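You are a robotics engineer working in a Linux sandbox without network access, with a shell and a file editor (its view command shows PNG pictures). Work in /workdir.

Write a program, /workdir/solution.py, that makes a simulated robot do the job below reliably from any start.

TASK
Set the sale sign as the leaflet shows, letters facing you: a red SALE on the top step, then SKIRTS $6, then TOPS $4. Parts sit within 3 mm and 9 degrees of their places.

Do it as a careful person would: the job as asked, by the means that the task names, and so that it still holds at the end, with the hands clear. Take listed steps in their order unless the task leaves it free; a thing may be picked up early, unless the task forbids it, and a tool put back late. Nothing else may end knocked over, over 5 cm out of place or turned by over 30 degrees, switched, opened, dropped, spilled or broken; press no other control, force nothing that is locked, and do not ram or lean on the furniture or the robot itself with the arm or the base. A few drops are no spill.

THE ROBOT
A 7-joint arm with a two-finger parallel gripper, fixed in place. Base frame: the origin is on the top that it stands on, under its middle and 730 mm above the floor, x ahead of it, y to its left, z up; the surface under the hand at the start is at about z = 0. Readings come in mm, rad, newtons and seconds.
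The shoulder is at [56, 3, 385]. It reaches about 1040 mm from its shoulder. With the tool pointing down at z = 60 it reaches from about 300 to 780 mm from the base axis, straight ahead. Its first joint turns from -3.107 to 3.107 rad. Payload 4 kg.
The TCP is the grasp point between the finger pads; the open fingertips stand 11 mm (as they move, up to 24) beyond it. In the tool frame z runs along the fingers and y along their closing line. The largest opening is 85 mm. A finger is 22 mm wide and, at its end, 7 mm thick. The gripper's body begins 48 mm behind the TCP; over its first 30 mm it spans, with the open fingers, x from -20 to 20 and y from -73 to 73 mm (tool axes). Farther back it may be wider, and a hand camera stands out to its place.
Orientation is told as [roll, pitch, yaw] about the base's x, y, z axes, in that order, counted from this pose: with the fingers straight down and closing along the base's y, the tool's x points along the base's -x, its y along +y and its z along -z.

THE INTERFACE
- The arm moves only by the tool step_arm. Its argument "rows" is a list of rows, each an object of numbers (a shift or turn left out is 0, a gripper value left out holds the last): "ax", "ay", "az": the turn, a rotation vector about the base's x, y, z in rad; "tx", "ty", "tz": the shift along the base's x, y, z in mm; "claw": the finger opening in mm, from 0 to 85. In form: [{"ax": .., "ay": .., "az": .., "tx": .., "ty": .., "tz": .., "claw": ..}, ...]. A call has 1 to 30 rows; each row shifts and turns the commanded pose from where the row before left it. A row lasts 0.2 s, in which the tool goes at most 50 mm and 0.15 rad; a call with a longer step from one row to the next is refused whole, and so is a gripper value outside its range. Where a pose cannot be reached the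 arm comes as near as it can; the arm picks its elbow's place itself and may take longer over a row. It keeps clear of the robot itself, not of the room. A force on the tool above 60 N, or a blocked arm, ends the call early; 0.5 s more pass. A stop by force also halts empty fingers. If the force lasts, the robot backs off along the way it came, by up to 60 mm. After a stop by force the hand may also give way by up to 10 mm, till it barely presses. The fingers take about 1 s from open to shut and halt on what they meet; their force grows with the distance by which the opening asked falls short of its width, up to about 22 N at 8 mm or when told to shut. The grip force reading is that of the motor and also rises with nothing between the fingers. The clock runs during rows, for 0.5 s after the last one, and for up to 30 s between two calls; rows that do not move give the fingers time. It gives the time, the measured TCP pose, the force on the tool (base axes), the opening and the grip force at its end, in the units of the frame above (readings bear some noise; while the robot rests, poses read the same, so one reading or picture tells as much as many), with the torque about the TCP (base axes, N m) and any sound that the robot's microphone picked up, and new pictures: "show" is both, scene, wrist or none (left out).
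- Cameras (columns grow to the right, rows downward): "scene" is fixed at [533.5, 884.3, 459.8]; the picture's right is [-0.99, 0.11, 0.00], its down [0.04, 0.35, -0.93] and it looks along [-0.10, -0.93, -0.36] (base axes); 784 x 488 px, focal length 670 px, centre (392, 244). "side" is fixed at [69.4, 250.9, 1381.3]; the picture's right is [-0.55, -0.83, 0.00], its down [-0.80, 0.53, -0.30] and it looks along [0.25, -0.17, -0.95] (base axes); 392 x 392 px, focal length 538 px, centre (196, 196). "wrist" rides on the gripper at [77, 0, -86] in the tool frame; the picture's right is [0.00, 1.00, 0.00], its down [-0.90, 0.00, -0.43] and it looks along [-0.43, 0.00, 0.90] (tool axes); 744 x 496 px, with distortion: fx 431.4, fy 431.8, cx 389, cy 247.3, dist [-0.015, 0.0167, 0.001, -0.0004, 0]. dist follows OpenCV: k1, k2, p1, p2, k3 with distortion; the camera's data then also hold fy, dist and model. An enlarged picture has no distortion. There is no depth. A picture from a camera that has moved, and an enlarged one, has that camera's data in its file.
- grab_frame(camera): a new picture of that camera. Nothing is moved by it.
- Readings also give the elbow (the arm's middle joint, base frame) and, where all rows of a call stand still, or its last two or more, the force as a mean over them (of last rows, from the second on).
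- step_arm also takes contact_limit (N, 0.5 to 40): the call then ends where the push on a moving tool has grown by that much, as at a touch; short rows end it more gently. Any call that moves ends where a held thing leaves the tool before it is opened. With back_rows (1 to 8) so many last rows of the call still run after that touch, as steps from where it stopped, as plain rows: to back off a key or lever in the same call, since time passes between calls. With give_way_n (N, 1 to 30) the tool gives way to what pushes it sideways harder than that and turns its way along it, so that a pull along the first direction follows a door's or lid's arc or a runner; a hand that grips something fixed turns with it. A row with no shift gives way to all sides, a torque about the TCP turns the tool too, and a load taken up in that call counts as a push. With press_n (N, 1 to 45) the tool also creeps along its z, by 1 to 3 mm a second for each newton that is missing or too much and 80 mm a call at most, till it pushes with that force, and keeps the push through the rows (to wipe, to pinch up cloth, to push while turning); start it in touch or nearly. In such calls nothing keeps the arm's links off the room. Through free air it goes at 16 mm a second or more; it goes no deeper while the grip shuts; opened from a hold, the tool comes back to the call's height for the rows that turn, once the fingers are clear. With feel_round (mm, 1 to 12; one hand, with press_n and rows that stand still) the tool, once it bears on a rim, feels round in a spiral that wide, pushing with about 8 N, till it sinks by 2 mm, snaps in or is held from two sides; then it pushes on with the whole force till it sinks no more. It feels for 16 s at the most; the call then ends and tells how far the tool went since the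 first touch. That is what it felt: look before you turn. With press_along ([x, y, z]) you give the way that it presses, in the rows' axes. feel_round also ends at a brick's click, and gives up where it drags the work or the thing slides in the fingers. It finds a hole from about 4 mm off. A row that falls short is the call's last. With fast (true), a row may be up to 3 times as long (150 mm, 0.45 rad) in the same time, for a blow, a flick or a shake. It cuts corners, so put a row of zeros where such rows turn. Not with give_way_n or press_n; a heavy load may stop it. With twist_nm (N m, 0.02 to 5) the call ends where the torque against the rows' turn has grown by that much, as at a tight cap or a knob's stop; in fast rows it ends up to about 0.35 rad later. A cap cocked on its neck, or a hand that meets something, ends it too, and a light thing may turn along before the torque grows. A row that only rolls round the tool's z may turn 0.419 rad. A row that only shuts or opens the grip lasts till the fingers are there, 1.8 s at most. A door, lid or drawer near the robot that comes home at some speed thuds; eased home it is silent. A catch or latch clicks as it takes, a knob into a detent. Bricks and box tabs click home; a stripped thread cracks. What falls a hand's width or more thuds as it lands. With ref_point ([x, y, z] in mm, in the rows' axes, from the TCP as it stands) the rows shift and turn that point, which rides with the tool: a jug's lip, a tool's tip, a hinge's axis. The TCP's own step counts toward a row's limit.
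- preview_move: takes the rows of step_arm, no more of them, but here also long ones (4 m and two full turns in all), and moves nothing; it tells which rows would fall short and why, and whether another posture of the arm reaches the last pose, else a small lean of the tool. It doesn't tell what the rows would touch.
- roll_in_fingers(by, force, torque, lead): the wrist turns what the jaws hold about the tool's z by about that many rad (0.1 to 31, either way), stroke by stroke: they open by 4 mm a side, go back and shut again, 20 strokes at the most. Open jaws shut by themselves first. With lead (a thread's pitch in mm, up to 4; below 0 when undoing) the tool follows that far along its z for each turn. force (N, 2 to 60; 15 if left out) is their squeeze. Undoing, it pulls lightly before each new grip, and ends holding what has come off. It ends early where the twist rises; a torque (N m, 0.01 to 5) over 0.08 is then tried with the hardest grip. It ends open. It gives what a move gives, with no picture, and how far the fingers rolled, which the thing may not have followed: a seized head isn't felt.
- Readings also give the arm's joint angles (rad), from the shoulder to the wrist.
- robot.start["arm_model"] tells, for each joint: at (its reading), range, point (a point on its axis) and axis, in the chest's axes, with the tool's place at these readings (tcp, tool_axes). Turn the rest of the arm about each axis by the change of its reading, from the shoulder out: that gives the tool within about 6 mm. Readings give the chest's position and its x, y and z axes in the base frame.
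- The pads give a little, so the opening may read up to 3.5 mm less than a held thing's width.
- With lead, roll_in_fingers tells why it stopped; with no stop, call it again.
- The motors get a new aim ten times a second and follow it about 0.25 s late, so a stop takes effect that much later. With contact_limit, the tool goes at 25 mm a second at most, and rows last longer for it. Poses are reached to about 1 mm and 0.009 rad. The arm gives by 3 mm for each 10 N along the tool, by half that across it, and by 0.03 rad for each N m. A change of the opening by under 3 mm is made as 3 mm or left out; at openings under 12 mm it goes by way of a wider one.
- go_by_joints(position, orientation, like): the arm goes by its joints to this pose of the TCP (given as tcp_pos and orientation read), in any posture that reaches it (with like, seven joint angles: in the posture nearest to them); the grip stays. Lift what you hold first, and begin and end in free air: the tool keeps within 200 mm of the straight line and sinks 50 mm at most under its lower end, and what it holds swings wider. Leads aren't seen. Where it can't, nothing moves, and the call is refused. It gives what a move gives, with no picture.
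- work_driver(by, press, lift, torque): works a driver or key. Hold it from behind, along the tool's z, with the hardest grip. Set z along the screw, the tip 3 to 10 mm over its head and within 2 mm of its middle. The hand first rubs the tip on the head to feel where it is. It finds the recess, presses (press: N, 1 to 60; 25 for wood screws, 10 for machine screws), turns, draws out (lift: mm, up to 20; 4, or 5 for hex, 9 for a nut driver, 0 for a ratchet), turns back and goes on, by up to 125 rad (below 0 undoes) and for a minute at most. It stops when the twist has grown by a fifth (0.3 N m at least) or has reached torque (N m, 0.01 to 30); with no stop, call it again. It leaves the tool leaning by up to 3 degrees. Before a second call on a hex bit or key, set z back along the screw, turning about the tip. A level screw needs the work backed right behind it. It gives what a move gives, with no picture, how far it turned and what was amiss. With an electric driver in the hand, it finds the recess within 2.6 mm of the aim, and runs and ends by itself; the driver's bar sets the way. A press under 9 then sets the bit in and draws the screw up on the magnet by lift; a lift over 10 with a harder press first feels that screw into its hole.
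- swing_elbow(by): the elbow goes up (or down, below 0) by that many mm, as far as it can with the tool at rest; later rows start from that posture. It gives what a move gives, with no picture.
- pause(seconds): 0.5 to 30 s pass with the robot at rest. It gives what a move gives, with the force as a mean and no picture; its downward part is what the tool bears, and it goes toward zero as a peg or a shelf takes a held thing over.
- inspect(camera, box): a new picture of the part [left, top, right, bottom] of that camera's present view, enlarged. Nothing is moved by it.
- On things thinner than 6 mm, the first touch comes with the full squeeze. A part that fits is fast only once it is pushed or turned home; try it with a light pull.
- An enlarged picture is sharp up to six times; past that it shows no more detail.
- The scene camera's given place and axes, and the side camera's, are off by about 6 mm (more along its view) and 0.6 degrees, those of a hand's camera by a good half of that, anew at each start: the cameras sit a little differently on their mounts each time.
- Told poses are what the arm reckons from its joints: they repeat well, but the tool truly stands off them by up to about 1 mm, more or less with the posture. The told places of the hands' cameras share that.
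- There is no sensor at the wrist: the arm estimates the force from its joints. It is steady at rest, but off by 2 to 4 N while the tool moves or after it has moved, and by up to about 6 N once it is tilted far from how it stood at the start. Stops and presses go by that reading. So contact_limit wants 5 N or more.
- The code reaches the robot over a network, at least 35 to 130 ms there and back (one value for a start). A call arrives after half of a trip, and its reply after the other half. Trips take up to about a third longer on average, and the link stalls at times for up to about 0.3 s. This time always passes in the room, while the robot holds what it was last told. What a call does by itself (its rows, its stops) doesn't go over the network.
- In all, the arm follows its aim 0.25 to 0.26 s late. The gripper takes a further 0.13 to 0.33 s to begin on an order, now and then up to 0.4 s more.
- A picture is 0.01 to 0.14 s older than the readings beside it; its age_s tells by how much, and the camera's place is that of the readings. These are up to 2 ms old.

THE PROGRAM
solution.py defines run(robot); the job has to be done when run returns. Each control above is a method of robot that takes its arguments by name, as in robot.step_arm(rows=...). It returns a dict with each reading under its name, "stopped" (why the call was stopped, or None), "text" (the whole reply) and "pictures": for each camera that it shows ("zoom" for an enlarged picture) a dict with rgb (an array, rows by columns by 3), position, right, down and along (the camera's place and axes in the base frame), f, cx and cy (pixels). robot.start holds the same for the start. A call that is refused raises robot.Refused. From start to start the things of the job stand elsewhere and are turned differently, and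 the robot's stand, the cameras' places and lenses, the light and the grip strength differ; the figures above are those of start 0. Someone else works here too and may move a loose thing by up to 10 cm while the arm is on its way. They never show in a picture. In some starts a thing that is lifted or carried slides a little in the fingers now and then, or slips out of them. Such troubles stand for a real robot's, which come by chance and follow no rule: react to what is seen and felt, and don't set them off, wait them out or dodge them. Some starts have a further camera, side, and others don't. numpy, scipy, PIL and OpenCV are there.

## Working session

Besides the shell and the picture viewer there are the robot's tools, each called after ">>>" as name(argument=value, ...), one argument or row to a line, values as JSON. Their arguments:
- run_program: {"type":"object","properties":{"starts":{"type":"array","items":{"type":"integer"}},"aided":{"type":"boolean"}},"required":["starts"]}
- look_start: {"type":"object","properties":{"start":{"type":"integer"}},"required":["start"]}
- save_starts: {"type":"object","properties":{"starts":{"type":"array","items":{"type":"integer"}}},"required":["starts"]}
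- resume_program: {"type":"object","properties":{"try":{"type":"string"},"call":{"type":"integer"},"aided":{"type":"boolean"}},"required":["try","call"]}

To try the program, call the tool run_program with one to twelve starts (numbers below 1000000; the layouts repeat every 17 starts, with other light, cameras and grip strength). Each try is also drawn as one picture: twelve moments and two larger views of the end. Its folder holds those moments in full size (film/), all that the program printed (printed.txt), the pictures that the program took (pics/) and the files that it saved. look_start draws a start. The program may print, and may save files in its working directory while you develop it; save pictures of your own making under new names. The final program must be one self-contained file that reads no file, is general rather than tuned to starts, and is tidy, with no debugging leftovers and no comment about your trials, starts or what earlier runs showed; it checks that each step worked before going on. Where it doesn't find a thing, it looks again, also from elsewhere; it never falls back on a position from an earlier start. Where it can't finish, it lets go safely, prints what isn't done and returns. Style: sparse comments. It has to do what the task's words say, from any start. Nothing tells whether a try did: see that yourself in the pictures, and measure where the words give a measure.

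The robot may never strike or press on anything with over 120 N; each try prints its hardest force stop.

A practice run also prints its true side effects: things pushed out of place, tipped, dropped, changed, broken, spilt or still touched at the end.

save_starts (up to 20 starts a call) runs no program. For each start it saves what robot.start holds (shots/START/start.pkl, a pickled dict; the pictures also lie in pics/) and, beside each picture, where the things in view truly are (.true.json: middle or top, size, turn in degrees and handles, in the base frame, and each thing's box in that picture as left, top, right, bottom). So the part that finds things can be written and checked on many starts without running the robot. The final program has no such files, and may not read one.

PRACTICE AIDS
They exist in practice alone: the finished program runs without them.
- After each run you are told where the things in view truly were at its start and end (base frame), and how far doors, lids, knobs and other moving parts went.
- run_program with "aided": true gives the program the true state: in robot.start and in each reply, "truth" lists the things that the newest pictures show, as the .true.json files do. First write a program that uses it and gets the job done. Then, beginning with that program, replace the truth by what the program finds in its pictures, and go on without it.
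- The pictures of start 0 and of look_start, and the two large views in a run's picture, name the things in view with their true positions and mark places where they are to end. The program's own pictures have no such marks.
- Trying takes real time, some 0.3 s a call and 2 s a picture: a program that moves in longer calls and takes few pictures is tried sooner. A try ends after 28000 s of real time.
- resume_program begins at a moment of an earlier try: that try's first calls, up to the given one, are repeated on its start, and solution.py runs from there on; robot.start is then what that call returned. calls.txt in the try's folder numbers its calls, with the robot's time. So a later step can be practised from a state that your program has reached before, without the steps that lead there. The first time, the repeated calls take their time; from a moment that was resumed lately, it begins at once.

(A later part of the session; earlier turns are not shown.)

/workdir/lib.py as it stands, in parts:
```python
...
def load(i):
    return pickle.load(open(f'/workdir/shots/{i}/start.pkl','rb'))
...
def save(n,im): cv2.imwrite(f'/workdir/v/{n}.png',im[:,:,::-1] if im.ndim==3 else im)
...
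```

```bash
cd /workdir; ls; ls src runs; cat src/a_head.py src/b_arm.py
```

```text
base_x.py
dump.py
kin.py
lib.py
pics
runs
shots
solution.py
src
start0
t2.py
t3.py
t_arm.py
v
runs:
002_start1
003_start5
004_start5
005_start0
006_start0
007_start0
008_start0

src:
a_head.py
b_arm.py
x_motion.py
x_run1.py
"""Sets the sale sign: reads the tiles in the racks and stands them in the slots of the stepped block."""
import itertools

import cv2
import numpy as np
from scipy.spatial.transform import Rotation

# The sign, top step first: (colour, glyph, step, column counted from the middle).
SIGN = ([("red", g, 0, k - 1.5) for k, g in enumerate("SALE")]
        + [("white", g, 1, k - 4) for k, g in enumerate("SKIRTS")]
        + [("yellow", "$", 1, 3), ("yellow", "6", 1, 4)]
        + [("white", g, 2, k - 4) for k, g in enumerate("TOPS")]
        + [("yellow", "$", 2, 3), ("yellow", "4", 2, 4)])

# Sizes in mm. In the frame of a tile or a holder x runs to the reader's right, y away from the reader.
TILE = np.array([32.0, 8.0, 44.0])
SLOT = np.array([33.5, 9.5, 11.0])
UP = np.array([0.0, 0.0, 1.0])
DOWNWARD = np.diag([-1.0, 1.0, -1.0])


class Trouble(Exception):
    pass


def rot(vector):
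    return Rotation.from_rotvec(np.asarray(vector, float)).as_matrix()


def rotvec(matrix):
    return Rotation.from_matrix(matrix).as_rotvec()


def spin(axis, angle):
    """Rotation about a unit axis, for one angle or an array of them."""
    x, y, z = axis
    k = np.array([[0, -z, y], [z, 0, -x], [-y, x, 0]], float)
    a = np.asarray(angle, float)[..., None, None]
    return np.eye(3) + np.sin(a) * k + (1 - np.cos(a)) * (k @ k)


def rx(angle):
    return spin((1, 0, 0), angle)


def ry(angle):
    return spin((0, 1, 0), angle)


def rz(angle):
    return spin((0, 0, 1), angle)


def unit(v):
    return v / np.maximum(np.linalg.norm(v, axis=-1, keepdims=True), 1e-9)


def wrap(angle):
    return (angle + np.pi) % (2 * np.pi) - np.pi


def pose(p=(0, 0, 0), R=None):
    p = np.asarray(p, float)
    R = np.eye(3) if R is None else R
    T = np.zeros(np.broadcast_shapes(p.shape[:-1], R.shape[:-2]) + (4, 4))
    T[..., :3, :3], T[..., :3, 3], T[..., 3, 3] = R, p, 1
    return T


def inv(T):
    return np.linalg.inv(T)


def apply(T, points):
    return np.asarray(points, float) @ np.swapaxes(T[..., :3, :3], -1, -2) + (
        T[..., None, :3, 3] if T.ndim > 2 else T[:3, 3])


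def shifted(T, shift):
    return pose(shift) @ T


def nudged(T, step):
    """T shifted by step[:3] and turned by step[3:], both in its own axes."""
    return T @ pose(step[:3], rot(step[3:]))


def heading(T):
    return np.arctan2(T[1, 0], T[0, 0])


def apart(A, B):
    return np.linalg.norm(A[:3, 3] - B[:3, 3]), np.linalg.norm(rotvec(A[:3, :3].T @ B[:3, :3]))


def box_distance(points, low, high):
    d = np.maximum(np.asarray(low, float) - points, points - np.asarray(high, float))
    return np.linalg.norm(np.maximum(d, 0), axis=-1) + np.minimum(d.max(-1), 0)


# Balls that cover the hand: x, y, z in the tool frame and radius.
HAND = np.array([[0, 0, -250, 42], [0, 0, -200, 42], [0, 0, -150, 42], [0, 0, -100, 42], [55, 25, -165, 30],
                 [55, -25, -165, 30], [82, 0, -97, 20], [-52, 0, -100, 28], [0, 48, -62, 18], [0, -48, -62, 18],
                 [0, 22, -28, 20], [0, -22, -28, 20], [0, 16, 10, 14], [0, -16, 10, 14]], float)
FAR = 5000.0


class Arm:
    """Kinematics, and postures and paths that keep clear of the shelf, the walls and the robot's stand."""

    def __init__(self, start):
        model = start["arm_model"]
        chest = pose(start["chest position"], np.array(start["chest axes"], float).T)
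        self.zero = np.array(model["at"])
        self.limits = np.array(model["range"])
        self.points = apply(chest, model["point"])
        self.axes = unit(np.array(model["axis"]) @ chest[:3, :3].T)
        self.tool = chest @ pose(model["tcp"], Rotation.from_matrix(np.array(model["tool_axes"]).T).as_matrix())
        self.shoulder = np.array([*self.points[0, :2], self.points[1, 2]])
        self.upper = np.linalg.norm(self.points[3] - self.points[1])
        self.fore = np.linalg.norm(self.points[5] - self.points[3])
        self.hand = np.linalg.norm(self.tool[:3, 3] - self.points[5])
        self.bench = None

    def forward(self, q):
        q = np.atleast_2d(q)
        T = pose(np.zeros((len(q), 3)))
        points, axes = [], []
        for k in range(7):
            points.append(T[:, :3, :3] @ self.points[k] + T[:, :3, 3])
            axes.append(T[:, :3, :3] @ self.axes[k])
            R = spin(self.axes[k], q[:, k] - self.zero[k])
            T = T @ pose(self.points[k] - R @ self.points[k], R)
        return T @ self.tool, np.stack(points, 1), np.stack(axes, 1)

    def follow(self, q, T, rounds=4):
        """The joints nearest to q that give the poses T, and whether they do."""
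        q = np.array(np.atleast_2d(q))
        for k in range(rounds + 1):
            now, points, axes = self.forward(q)
            miss = np.hstack([(T[..., :3, 3] - now[:, :3, 3]) / 300,
                              rotvec(T[..., :3, :3] @ now[:, :3, :3].transpose(0, 2, 1))])
            if k < rounds:
                J = np.concatenate([np.cross(axes, now[:, None, :3, 3] - points) / 300, axes], 2)
                step = J @ np.linalg.solve(J.transpose(0, 2, 1) @ J + 1e-5 * np.eye(6), miss[..., None])
                q += np.clip(step[..., 0], -0.3, 0.3)
        inside = np.all((q > self.limits[:, 0] + 0.02) & (q < self.limits[:, 1] - 0.02), 1)
        return q, inside & (q[:, 3] > 0.25) & (np.abs(miss).max(1) < 2e-3)

    def inverse(self, T, elbow_height):
        """Joints with the elbow swung to the left, down to the given height."""
        wrist = T[:, :3, 3] - self.hand * T[:, :3, 2] - self.shoulder
        d = np.linalg.norm(wrist, axis=1, keepdims=True)
        n = wrist / d
        a = np.clip((self.upper ** 2 - self.fore ** 2 + d * d) / (2 * d), 0, self.upper - 1)
        radius = np.sqrt(self.upper ** 2 - a * a)
        left = unit(np.cross(UP, n))
        up = np.cross(n, left)
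        c = np.clip((elbow_height[:, None] - self.shoulder[2] - a * n[:, 2:]) / (radius * up[:, 2:] + 1e-9), -1, 1)
        elbow = a * n + radius * (c * up + np.sqrt(1 - c * c) * left)

        def polar(v):
            return np.arctan2(v[:, 1], v[:, 0]), np.arctan2(np.hypot(v[:, 0], v[:, 1]), v[:, 2])

        q1, q2 = polar(elbow)
        R = rz(q1) @ ry(q2)
        q3, q4 = polar(np.einsum("nji,nj->ni", R, wrist - elbow))
        R = R @ rz(q3) @ ry(q4)
        q5, q6 = polar(np.einsum("nji,nj->ni", R, T[:, :3, 2]))
        R = R @ rz(q5) @ ry(q6)
        q7, _ = polar(np.einsum("nji,nj->ni", R, -T[:, :3, 0]))
        return self.follow(np.stack([q1, q2, -q3, q4, -q5, q6, -q7], 1), T)

    def room(self, q, floor=None):
        """Least gap between the arm and what is around it; below floor the bench counts as filled."""
        T, points, axes = self.forward(q)
        t = np.linspace(0, 1, 7)[None, 1:, None]
        upper = points[:, 1:2] + t * (points[:, 3:4] - points[:, 1:2])
        fore = points[:, 3:4] + t * (points[:, 5:6] - points[:, 3:4])
        elbow = points[:, 3:4] + np.array([[-20], [20]]) * axes[:, 3:4]
        balls = np.concatenate([upper, elbow, fore, apply(T, HAND[:, :3])], 1)
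        radii = np.r_[50, 50, 50, 50, 52, 52, 52, 52, 52, 46, 46, 44, 44, 52, HAND[:, 3]]
        mast = np.hypot(balls[..., 0] + 59, balls[..., 1] - 160) - 35
        column = np.hypot(np.linalg.norm(balls[..., :2] - self.shoulder[:2], axis=-1),
                          np.maximum(balls[..., 2] - self.shoulder[2], 0)) - 55
        column[:, :6] = FAR
        gaps = [mast, column, box_distance(balls, (-90, -115, 0), (120, 215, 106)) + 12, balls[..., 2] + 25,
                box_distance(balls, (-90, 110, 760), (15, 210, 860))]
        if floor is not None:
            gaps.append(balls[..., 2] - floor + 15)
        if self.bench is not None:
            b = apply(inv(self.bench), balls)
            leaflet = np.maximum((135 + 0.6 * b[..., 2] - b[..., 1]) / 1.17,
                                 box_distance(b, (-230, 0, 0), (260, FAR, 265)))
            gaps += [box_distance(b, (-FAR, -55, 655), (FAR, FAR, FAR)), 360 - b[..., 1], 690 - b[..., 0], leaflet + 10]
        return (np.min(gaps, 0) - radii).min(1)

    def postures(self, T, stroke=0.0):
        """For each pose the roomiest joints and their room, also with the tool lowered by stroke."""
        T = T.reshape(-1, 4, 4)
        extra = np.array([0, -50, 50, 110, 190])
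        many = np.repeat(T, len(extra), 0)
        q, ok = self.inverse(many, np.minimum(440 + 0.55 * many[:, 2, 3], 550) + np.tile(extra, len(T)))
        room = np.where(ok, self.room(q), -FAR)
        for part in (0.5, 1.0) if stroke else ():
            low, ok = self.follow(q, shifted(many, -UP * stroke * part))
            room = np.minimum(room, np.where(ok, self.room(low), -FAR))
        room = room.reshape(len(T), -1)
        best = np.argmax(np.minimum(room, 35) - np.abs(extra) / 100, 1)
        rows = np.arange(len(T))
        return q.reshape(len(T), -1, 7)[rows, best], room[rows, best]

    def path(self, a, b, floor, seed=0):
        """Joint waypoints from a to b. The shoulder changes sides with the upper arm upright, clear of the shelf."""
        if a[1] * b[1] > 0:
            return self.leg(a, b, floor, seed)

        def hubs(way):
            sides = [way if q[1] > 0 else np.clip(way + 2.9 * np.sign(q[0]), -2.9, 2.9) for q in (a, b)]
            return np.array([[q1, 0, q1 - way, 2.35, 0, np.pi - 2.35, b[6]] for q1 in sides])

        ways = wrap(heading(self.bench) + np.pi - np.radians(np.arange(0, 45, 3)))
        first, second = max(map(hubs, ways), key=lambda h: min(self.room(h).min(), 25) - abs(h[0, 0] - h[0, 2] - ways[4]))
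        return self.leg(a, first, floor, seed) + [second] + self.leg(second, b, floor, seed)

    def leg(self, a, b, floor, seed):
        """Bends the straight way through a few waypoints until it has room, by the cross-entropy method."""
        ends = np.array([a, b])
        at_ends = self.room(ends, floor)
        rng = np.random.default_rng(seed)

        def lack(ways, count):
            t = np.linspace(0, 1, count)[:, None]
            line = (ways[:, :-1, None] * (1 - t) + ways[:, 1:, None] * t).reshape(-1, 7)
            need = np.minimum(22, (at_ends - 2 + 25 * np.abs(line[:, None] - ends).max(2)).min(1))
            return np.maximum(need - self.room(line, floor), 0).reshape(len(ways), -1)

        def complete(vias):
            q = vias.reshape(-1, 7).copy()
            down = -(rz(q[:, 0]) @ ry(q[:, 1]) @ rz(-q[:, 2]) @ ry(q[:, 3]))[:, 2]
            q[:, 4], q[:, 5] = -np.arctan2(down[:, 1], down[:, 0]), np.arccos(down[:, 2])
            q = np.clip(q, self.limits[:, 0] + 0.08, self.limits[:, 1] - 0.08).reshape(vias.shape)
            return np.concatenate([np.tile(a, (len(q), 1, 1)), q, np.tile(b, (len(q), 1, 1))], 1)

        best = ends, lack(ends[None], 60).max() + (100 if seed else 0)
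        for count, spread in ((1, 0.15), (2, 0.4), (2, 0.9), (3, 0.6), (3, 1.0), (3, 1.0)):
            if best[1] < 3:
                break
            mean = np.linspace(a, b, count + 2)[1:-1]
            width = spread * np.tile([1, 0.6, 1, 0.6, 0, 0, 0], (count, 1))
            for _ in range(6 * count + 2):
                vias = rng.normal(mean, width, (60 * count, count, 7))
                ways = complete(vias)
                short = lack(ways, 12)
                length = np.linalg.norm(np.diff(ways, axis=1)[..., :6], axis=2).sum(1)
                order = np.argsort(short.max(1) + 2 * short.mean(1) + 3 * length)[:8 * count]
                mean, width = vias[order].mean(0), 0.4 * width + 0.7 * vias[order].std(0)
                worst = lack(ways[order[:1]], 40).max()
                if worst < best[1]:
                    best = ways[order[0]], worst
                if best[1] < 1:
                    break
        if best[1] > 14:
            raise Trouble("no clear way for the arm")
        return list(best[0][1:])
```

```bash
cd /workdir; cat lib.py src/x_motion.py src/x_run1.py
```

```text
import json,glob,pickle,numpy as np,cv2
def load(i):
    return pickle.load(open(f'/workdir/shots/{i}/start.pkl','rb'))
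def truth(i):
    th={}
    for f in sorted(glob.glob(f'/workdir/shots/{i}/pics/*.true.json')):
        for t in json.load(open(f))['things']:
            th[(t['name'],tuple(t['centre']))]=t
    return list(th.values())
def proj(c,P):
    P=np.asarray(P,float); d=P-np.asarray(c['position'])
    z=d@np.asarray(c['along']); x=d@np.asarray(c['right'])/z; y=d@np.asarray(c['down'])/z
    if c.get('dist') is not None:
        k1,k2,p1,p2,k3=c['dist']; r=x*x+y*y; g=1+k1*r+k2*r*r+k3*r**3
        x,y=x*g+2*p1*x*y+p2*(r+2*x*x), y*g+p1*(r+2*y*y)+2*p2*x*y
    return np.stack([c['f']*x+c['cx'],c.get('fy',c['f'])*y+c['cy']],-1)
def ray(c,uv):
    uv=np.asarray(uv,float)
    x=(uv[...,0]-c['cx'])/c['f']; y=(uv[...,1]-c['cy'])/c.get('fy',c['f'])
    return x[...,None]*np.asarray(c['right'])+y[...,None]*np.asarray(c['down'])+np.asarray(c['along'])
def onz(c,uv,z):
    r=ray(c,uv); p=np.asarray(c['position']); return p+r*((z-p[2])/r[...,2])[...,None]
def Rz(a): return np.array([[np.cos(a),-np.sin(a),0],[np.sin(a),np.cos(a),0],[0,0,1]])
def rect(c,o,yaw,z,xr,yr,s):
    xs=np.arange(xr[0],xr[1],1/s); ys=np.arange(yr[1],yr[0],-1/s)
    X,Y=np.meshgrid(xs,ys); P=np.stack([X,Y,0*X+z],-1)@Rz(yaw).T+np.array([o[0],o[1],0])
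    uv=proj(c,P).astype(np.float32)
    return cv2.remap(c['rgb'],uv[...,0],uv[...,1],cv2.INTER_CUBIC)
def save(n,im): cv2.imwrite(f'/workdir/v/{n}.png',im[:,:,::-1] if im.ndim==3 else im)
def tframe(i):
    T=truth(i); P=np.array([t['centre'] for t in T[1:]])
    ym=np.mean([t['yaw'] for t in T[1:]]); yaw=np.radians(-90 if ym>-110 else -135)
    Q=P@Rz(yaw); m=Q[:,0].mean(); o=(Q[Q[:,0]<m].mean(0)+Q[Q[:,0]>m].mean(0))/2
    o=np.array([np.round((o[0]+4)/50)*50-4,np.round((o[1]-35)/50)*50+35,0])
    return Rz(yaw)@o,yaw
GRID=[(1,1,0),(1,1,1),(1,2,1),(1,1,2),(0,1,2),(0,0,1),(0,0,2),(0,2,0),(1,3,0),(0,3,0),(1,0,1),(0,3,1),(0,2,2),(1,0,0),(1,2,2)]
LAYOUT=[['wC','y$','wR','wS','wK','y5','wN','y6','wI','wS','wT',None],['wO','rS','y4','wT','y$','rA','rL','wS','y3','rE','wP',None]]
def P4(p,yaw):
    T=np.eye(4); T[:3,:3]=Rz(yaw); T[:2,3]=p[:2]; return T
def true_poses(T):
    out=[P4(T[0]['centre'],np.radians(T[0]['yaw']))]
    for r in (0,1):
        A=np.array([[43*(g[1]-1.5),58*(g[2]-1)] for g in GRID if g[0]==r]); B=np.array([t['centre'][:2] for t,g in zip(T[1:],GRID) if g[0]==r])
        a=A-A.mean(0); b=B-B.mean(0); yaw=np.arctan2((a[:,0]*b[:,1]-a[:,1]*b[:,0]).sum(),(a*b).sum())
        out.append(P4(B.mean(0)-Rz(yaw)[:2,:2]@A.mean(0),yaw))
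    return out
def tp(i): return true_poses(json.load(open(f'/workdir/shots/{i}/pics/000_scene.true.json'))['things'])
import pickle
np.set_printoptions(precision=2,suppress=True,linewidth=200)
class Mover:
    def __init__(s,robot):
        s.robot=robot; s.arm=Arm(robot.start); s.note(robot.start); s.aim=s.tool.copy()
    def note(s,r):
        s.last=r; s.q=np.array(r['joint angles']); s.tool=pose(r['tcp_pos'],Rotation.from_euler('xyz',r['orientation']).as_matrix()@DOWNWARD)
        if r['stopped']: print('STOP',r['stopped']); s.aim=s.tool.copy()
        return r
    def travel(s,T,stroke=0,floor=110):
        q,room=s.arm.postures(T,stroke)
        if room[0]<-100: raise Trouble('unreachable')
        for w in s.arm.path(s.q,q[0],floor):
            n=int(np.ceil(np.abs(w-s.q).max()/1.6))
            for v in np.linspace(s.q,w,n+1)[1:]:
                P=s.arm.forward(v)[0][0]
                s.aim=P
                s.note(s.robot.go_by_joints(position=P[:3,3].tolist(),orientation=Rotation.from_matrix(P[:3,:3]@DOWNWARD).as_euler('xyz').tolist(),like=v.tolist()))
                if np.abs(s.q-v).max()>0.05: print('posture off',s.q-v)
    def rows(s,T,step=40,claw=None):
        d=T[:3,3]-s.aim[:3,3]; w=rotvec(T[:3,:3]@s.aim[:3,:3].T)
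        n=int(max(1,np.ceil(np.linalg.norm(d)/step),np.ceil(np.linalg.norm(w)/.12)))
        row=dict(zip(['tx','ty','tz','ax','ay','az'],(np.r_[d,w]/n).tolist()))
        if claw is not None: row['claw']=claw
        return [row]*n
    def glide(s,T,step=40,claw=None,**k):
        rows=s.rows(T,step,claw); s.aim=T.copy(); return s.note(s.robot.step_arm(rows=rows,**k))
    def snap(s,tag,cam='wrist',box=None):
        r=s.robot.grab_frame(camera=cam) if box is None else s.robot.inspect(camera=cam,box=box)
        pickle.dump(dict(r=r,last={k:v for k,v in s.last.items() if k!='pictures'}),open(f'{tag}.pkl','wb')); return r
def bench_of(T):
    P=np.array([t['centre'] for t in T if 'tile' in t['name']]); ym=np.mean([t['yaw'] for t in T if 'tile' in t['name']]); yaw=np.radians(-90 if ym>-110 else -135)
    Q=P@rz(yaw); m=Q[:,0].mean(); o=(Q[Q[:,0]<m].mean(0)+Q[Q[:,0]>m].mean(0))/2; o[2]=0
    return pose(rz(yaw)@o,rz(yaw))
def run(robot):
    m=Mover(robot); T=robot.start['truth']; m.arm.bench=B=bench_of(T)
    G=rz(np.pi)@DOWNWARD
    m.travel(B@pose([100,0,200],G)); print(m.last['time'],m.q)
    m.travel(B@pose([330,20,200],G)); m.snap('p0')
    m.travel(B@pose([150,-20,200],rz(np.pi/2)@DOWNWARD)); m.snap('p1')
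    m.arm.limits[3,1]=2.56
    for x,leans in ((288,(30,25,20)),(330,(20,15)),(244,(-35,-30,-25))):
        for l in leans:
            P=B@pose([x,-58,49+50],ry(np.radians(l))@G)
            try:
                m.travel(P,50,floor=50)
                print(x,l,'q',m.q,'err',apart(P,m.tool), m.arm.room(m.q))
                print('   ',robot.preview_move(rows=[{'tz':-10}]*5)['text'])
                if l==leans[0]: m.snap(f'h{x}'); m.snap(f's{x}','scene',[440,100,740,300])
                m.glide(shifted(m.aim,[0,0,50]))
            except (Trouble,robot.Refused) as e: print(x,l,'ERR',e)
    rng=np.random.default_rng(0)
    for k in range(8):
        P=B@pose([rng.uniform(-150,50),rng.uniform(-50,50),170],G); m.travel(P,60); P=shifted(P,[0,0,-50]); m.glide(P); out=[]
        for j in range(5):
            e=P[:3,3]-apply(m.tool,[0,0,0]); out.append(e); m.glide(shifted(m.aim,e))
        e=P[:3,3]-apply(m.tool,[0,0,0]); out.append(e)
        for j in range(3):
            P=shifted(P,[0,0,-3]); m.glide(shifted(m.aim,[0,0,-3]),1.5); out.append(P[:3,3]-m.tool[:3,3])
        print(' '.join('(%.1f %.1f %.1f)'%tuple(e) for e in out), m.last['wrist_force'])
```

View /workdir/start0/pics/000_scene.png

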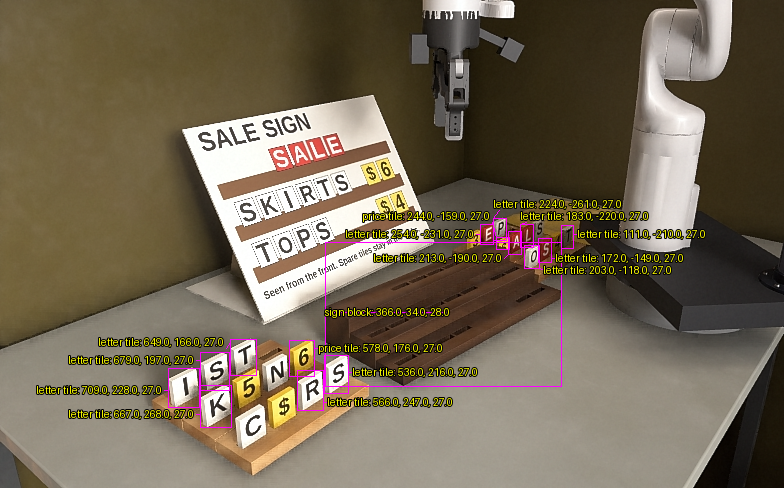

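View /workdir/start0/pics/000_wrist.png

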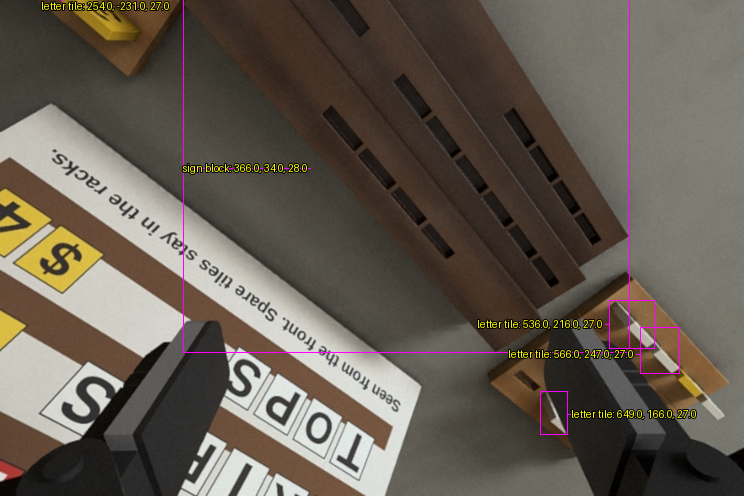

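```bash
cd /workdir; cat > t4.py <<'E'
from lib import *
ims=[load(i)['pictures']['scene']['rgb'] for i in range(17)]
ims=[cv2.resize(im,(523,325),interpolation=cv2.INTER_AREA) for im in ims]+[np.zeros((325,523,3),np.uint8)]
save('allscene',np.vstack([np.hstack(ims[k:k+3]) for k in range(0,18,3)]))
ims=[]
for n in ['a0','a1','a2','a3','a4','a5','a6','a7','a8','a9','a10']:
    d=pickle.load(open(f'runs/004_start5/{n}.pkl','rb')); p=list(d['r']['pictures'].values())[0]; print(n,p['rgb'].shape,d['last']['tcp_pos'],d['last']['grip_width'],[k for k in p])
    ims.append(cv2.resize(p['rgb'],(496,330),interpolation=cv2.INTER_AREA))
ims.append(ims[0]*0)
save('a_all',np.vstack([np.hstack(ims[k:k+3]) for k in range(0,12,3)]))
E
python t4.py
```

```text
a0 (496, 744, 3) [346.3, 512.3, 157.1] 85.3 ['position', 'right', 'down', 'along', 'f', 'cx', 'cy', 'fy', 'dist', 'model', 'age_s', 'rgb']
a1 (496, 744, 3) [389.0, 157.2, 169.9] 85.3 ['position', 'right', 'down', 'along', 'f', 'cx', 'cy', 'fy', 'dist', 'model', 'age_s', 'rgb']
a2 (496, 744, 3) [393.9, -122.2, 150.3] 85.3 ['position', 'right', 'down', 'along', 'f', 'cx', 'cy', 'fy', 'dist', 'model', 'age_s', 'rgb']
a3 (496, 744, 3) [346.0, 512.2, 77.0] 24.4 ['position', 'right', 'down', 'along', 'f', 'cx', 'cy', 'fy', 'dist', 'model', 'age_s', 'rgb']
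a4 (496, 744, 3) [345.8, 512.0, 42.4] 24.4 ['position', 'right', 'down', 'along', 'f', 'cx', 'cy', 'fy', 'dist', 'model', 'age_s', 'rgb']
a5 (496, 744, 3) [345.8, 511.8, 43.4] 8.0 ['position', 'right', 'down', 'along', 'f', 'cx', 'cy', 'fy', 'dist', 'model', 'age_s', 'rgb']
a6 (496, 744, 3) [345.8, 511.7, 63.0] 8.0 ['position', 'right', 'down', 'along', 'f', 'cx', 'cy', 'fy', 'dist', 'model', 'age_s', 'rgb']
a7 (496, 744, 3) [345.6, 511.6, 157.1] 8.0 ['position', 'right', 'down', 'along', 'f', 'cx', 'cy', 'fy', 'dist', 'model', 'age_s', 'rgb']
a8 (496, 744, 3) [438.0, 213.8, 99.7] 8.0 ['position', 'right', 'down', 'along', 'f', 'cx', 'cy', 'fy', 'dist', 'model', 'age_s', 'rgb']
a9 (496, 744, 3) [437.9, 214.4, 83.1] 8.0 ['position', 'right', 'down', 'along', 'f', 'cx', 'cy', 'fy', 'dist', 'model', 'age_s', 'rgb']
a10 (496, 744, 3) [438.4, 214.5, 131.8] 24.8 ['position', 'right', 'down', 'along', 'f', 'cx', 'cy', 'fy', 'dist', 'model', 'age_s', 'rgb']
```

View /workdir/v/allscene.png

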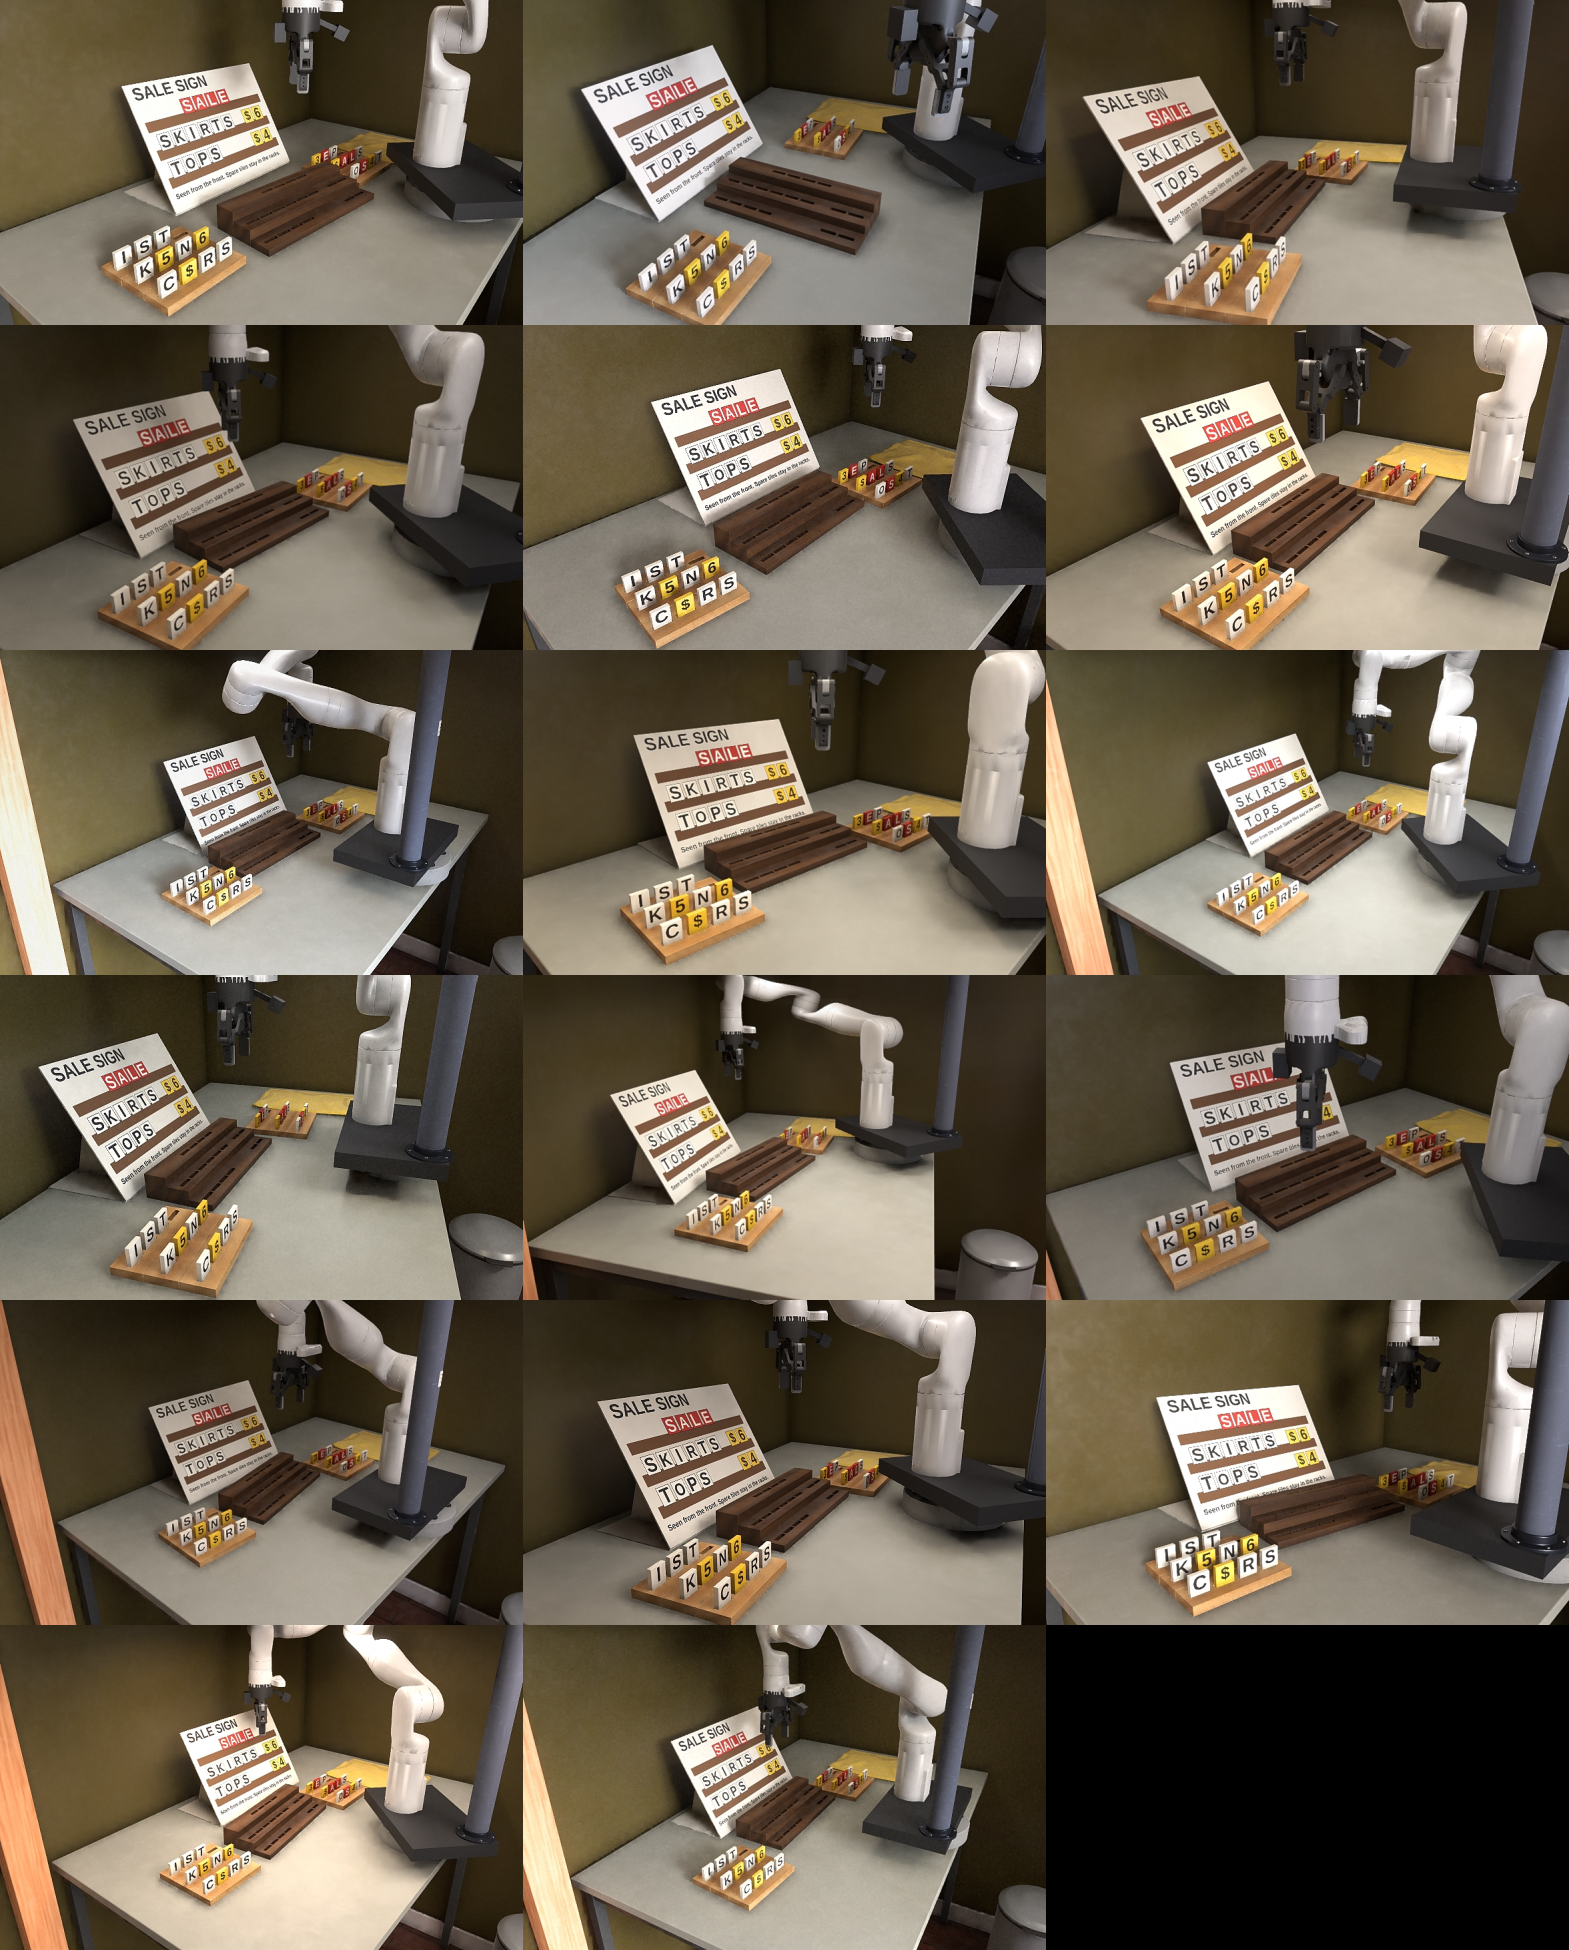

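View /workdir/v/a_all.png

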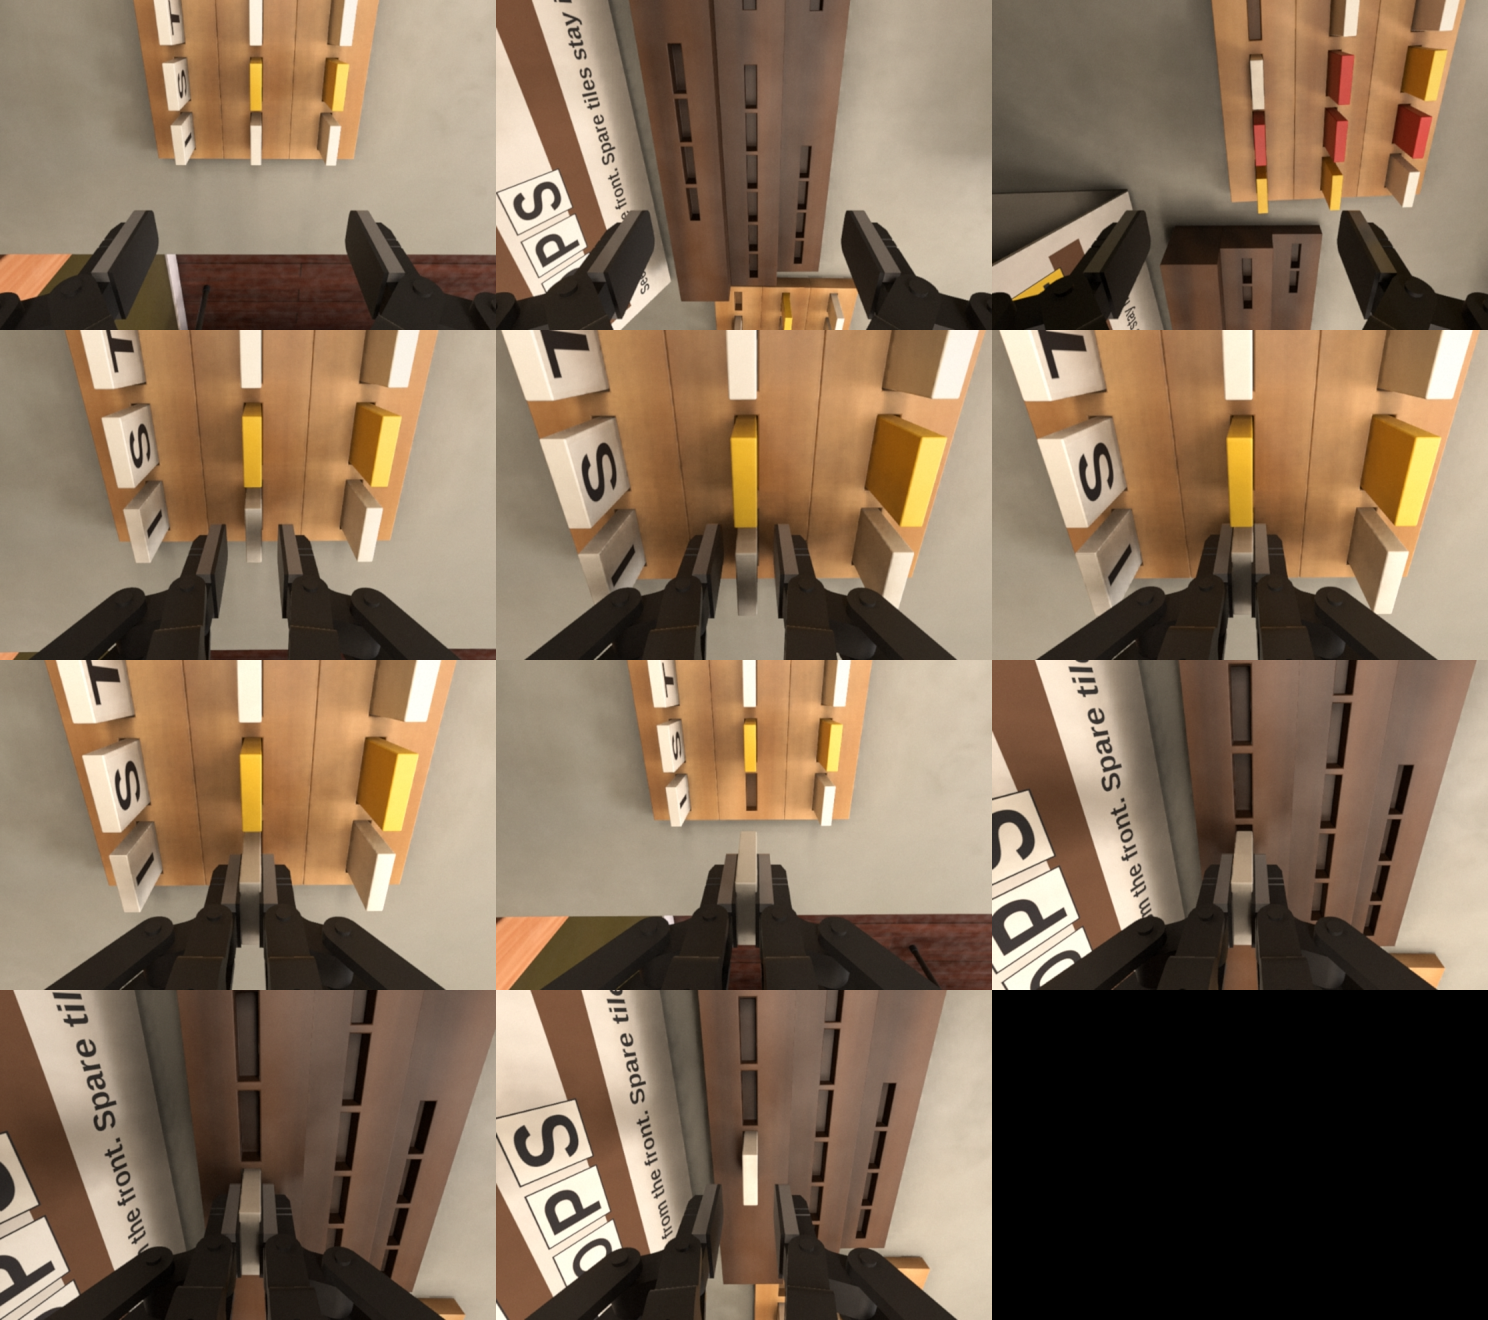

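```bash
cd /workdir; cat > t5.py <<'E'
from lib import *
def P(n): 
    d=pickle.load(open(f'runs/004_start5/{n}.pkl','rb')); return list(d['r']['pictures'].values())[0]
def crop(im,x0,y0,x1,y1,s,g=0.6):
    c=cv2.resize(im[y0:y1,x0:x1],None,fx=s,fy=s,interpolation=cv2.INTER_CUBIC); c=(255*(c/255.)**g).astype(np.uint8)
    for x in range((x0//20+1)*20,x1,20): cv2.putText(c,str(x),(int((x-x0+.5)*s),10),0,.35,(255,0,0)); c[:16,int((x-x0+.5)*s)]=(255,0,0)
    for y in range((y0//20+1)*20,y1,20): cv2.putText(c,str(y),(0,int((y-y0+.5)*s)),0,.35,(255,0,0)); c[int((y-y0+.5)*s),:16]=(255,0,0)
    return c
a=load(4)['pictures']['wrist']['rgb']
top=np.hstack([crop(a,80,296,260,496,4),crop(a,510,296,690,496,4)])
bot=np.hstack([crop(P('a3')['rgb'],290,270,470,470,4),crop(P('a7')['rgb'],290,240,470,440,4)])
save('fing',np.vstack([top,bot]))
ims=[cv2.resize(load(i)['pictures']['wrist']['rgb'],(372,248),interpolation=cv2.INTER_AREA) for i in range(17)]; ims+=[ims[0]*0]*3
save('allwrist',np.vstack([np.hstack(ims[k:k+4]) for k in range(0,20,4)]))
E
python t5.py
```

```text
(no output)
```

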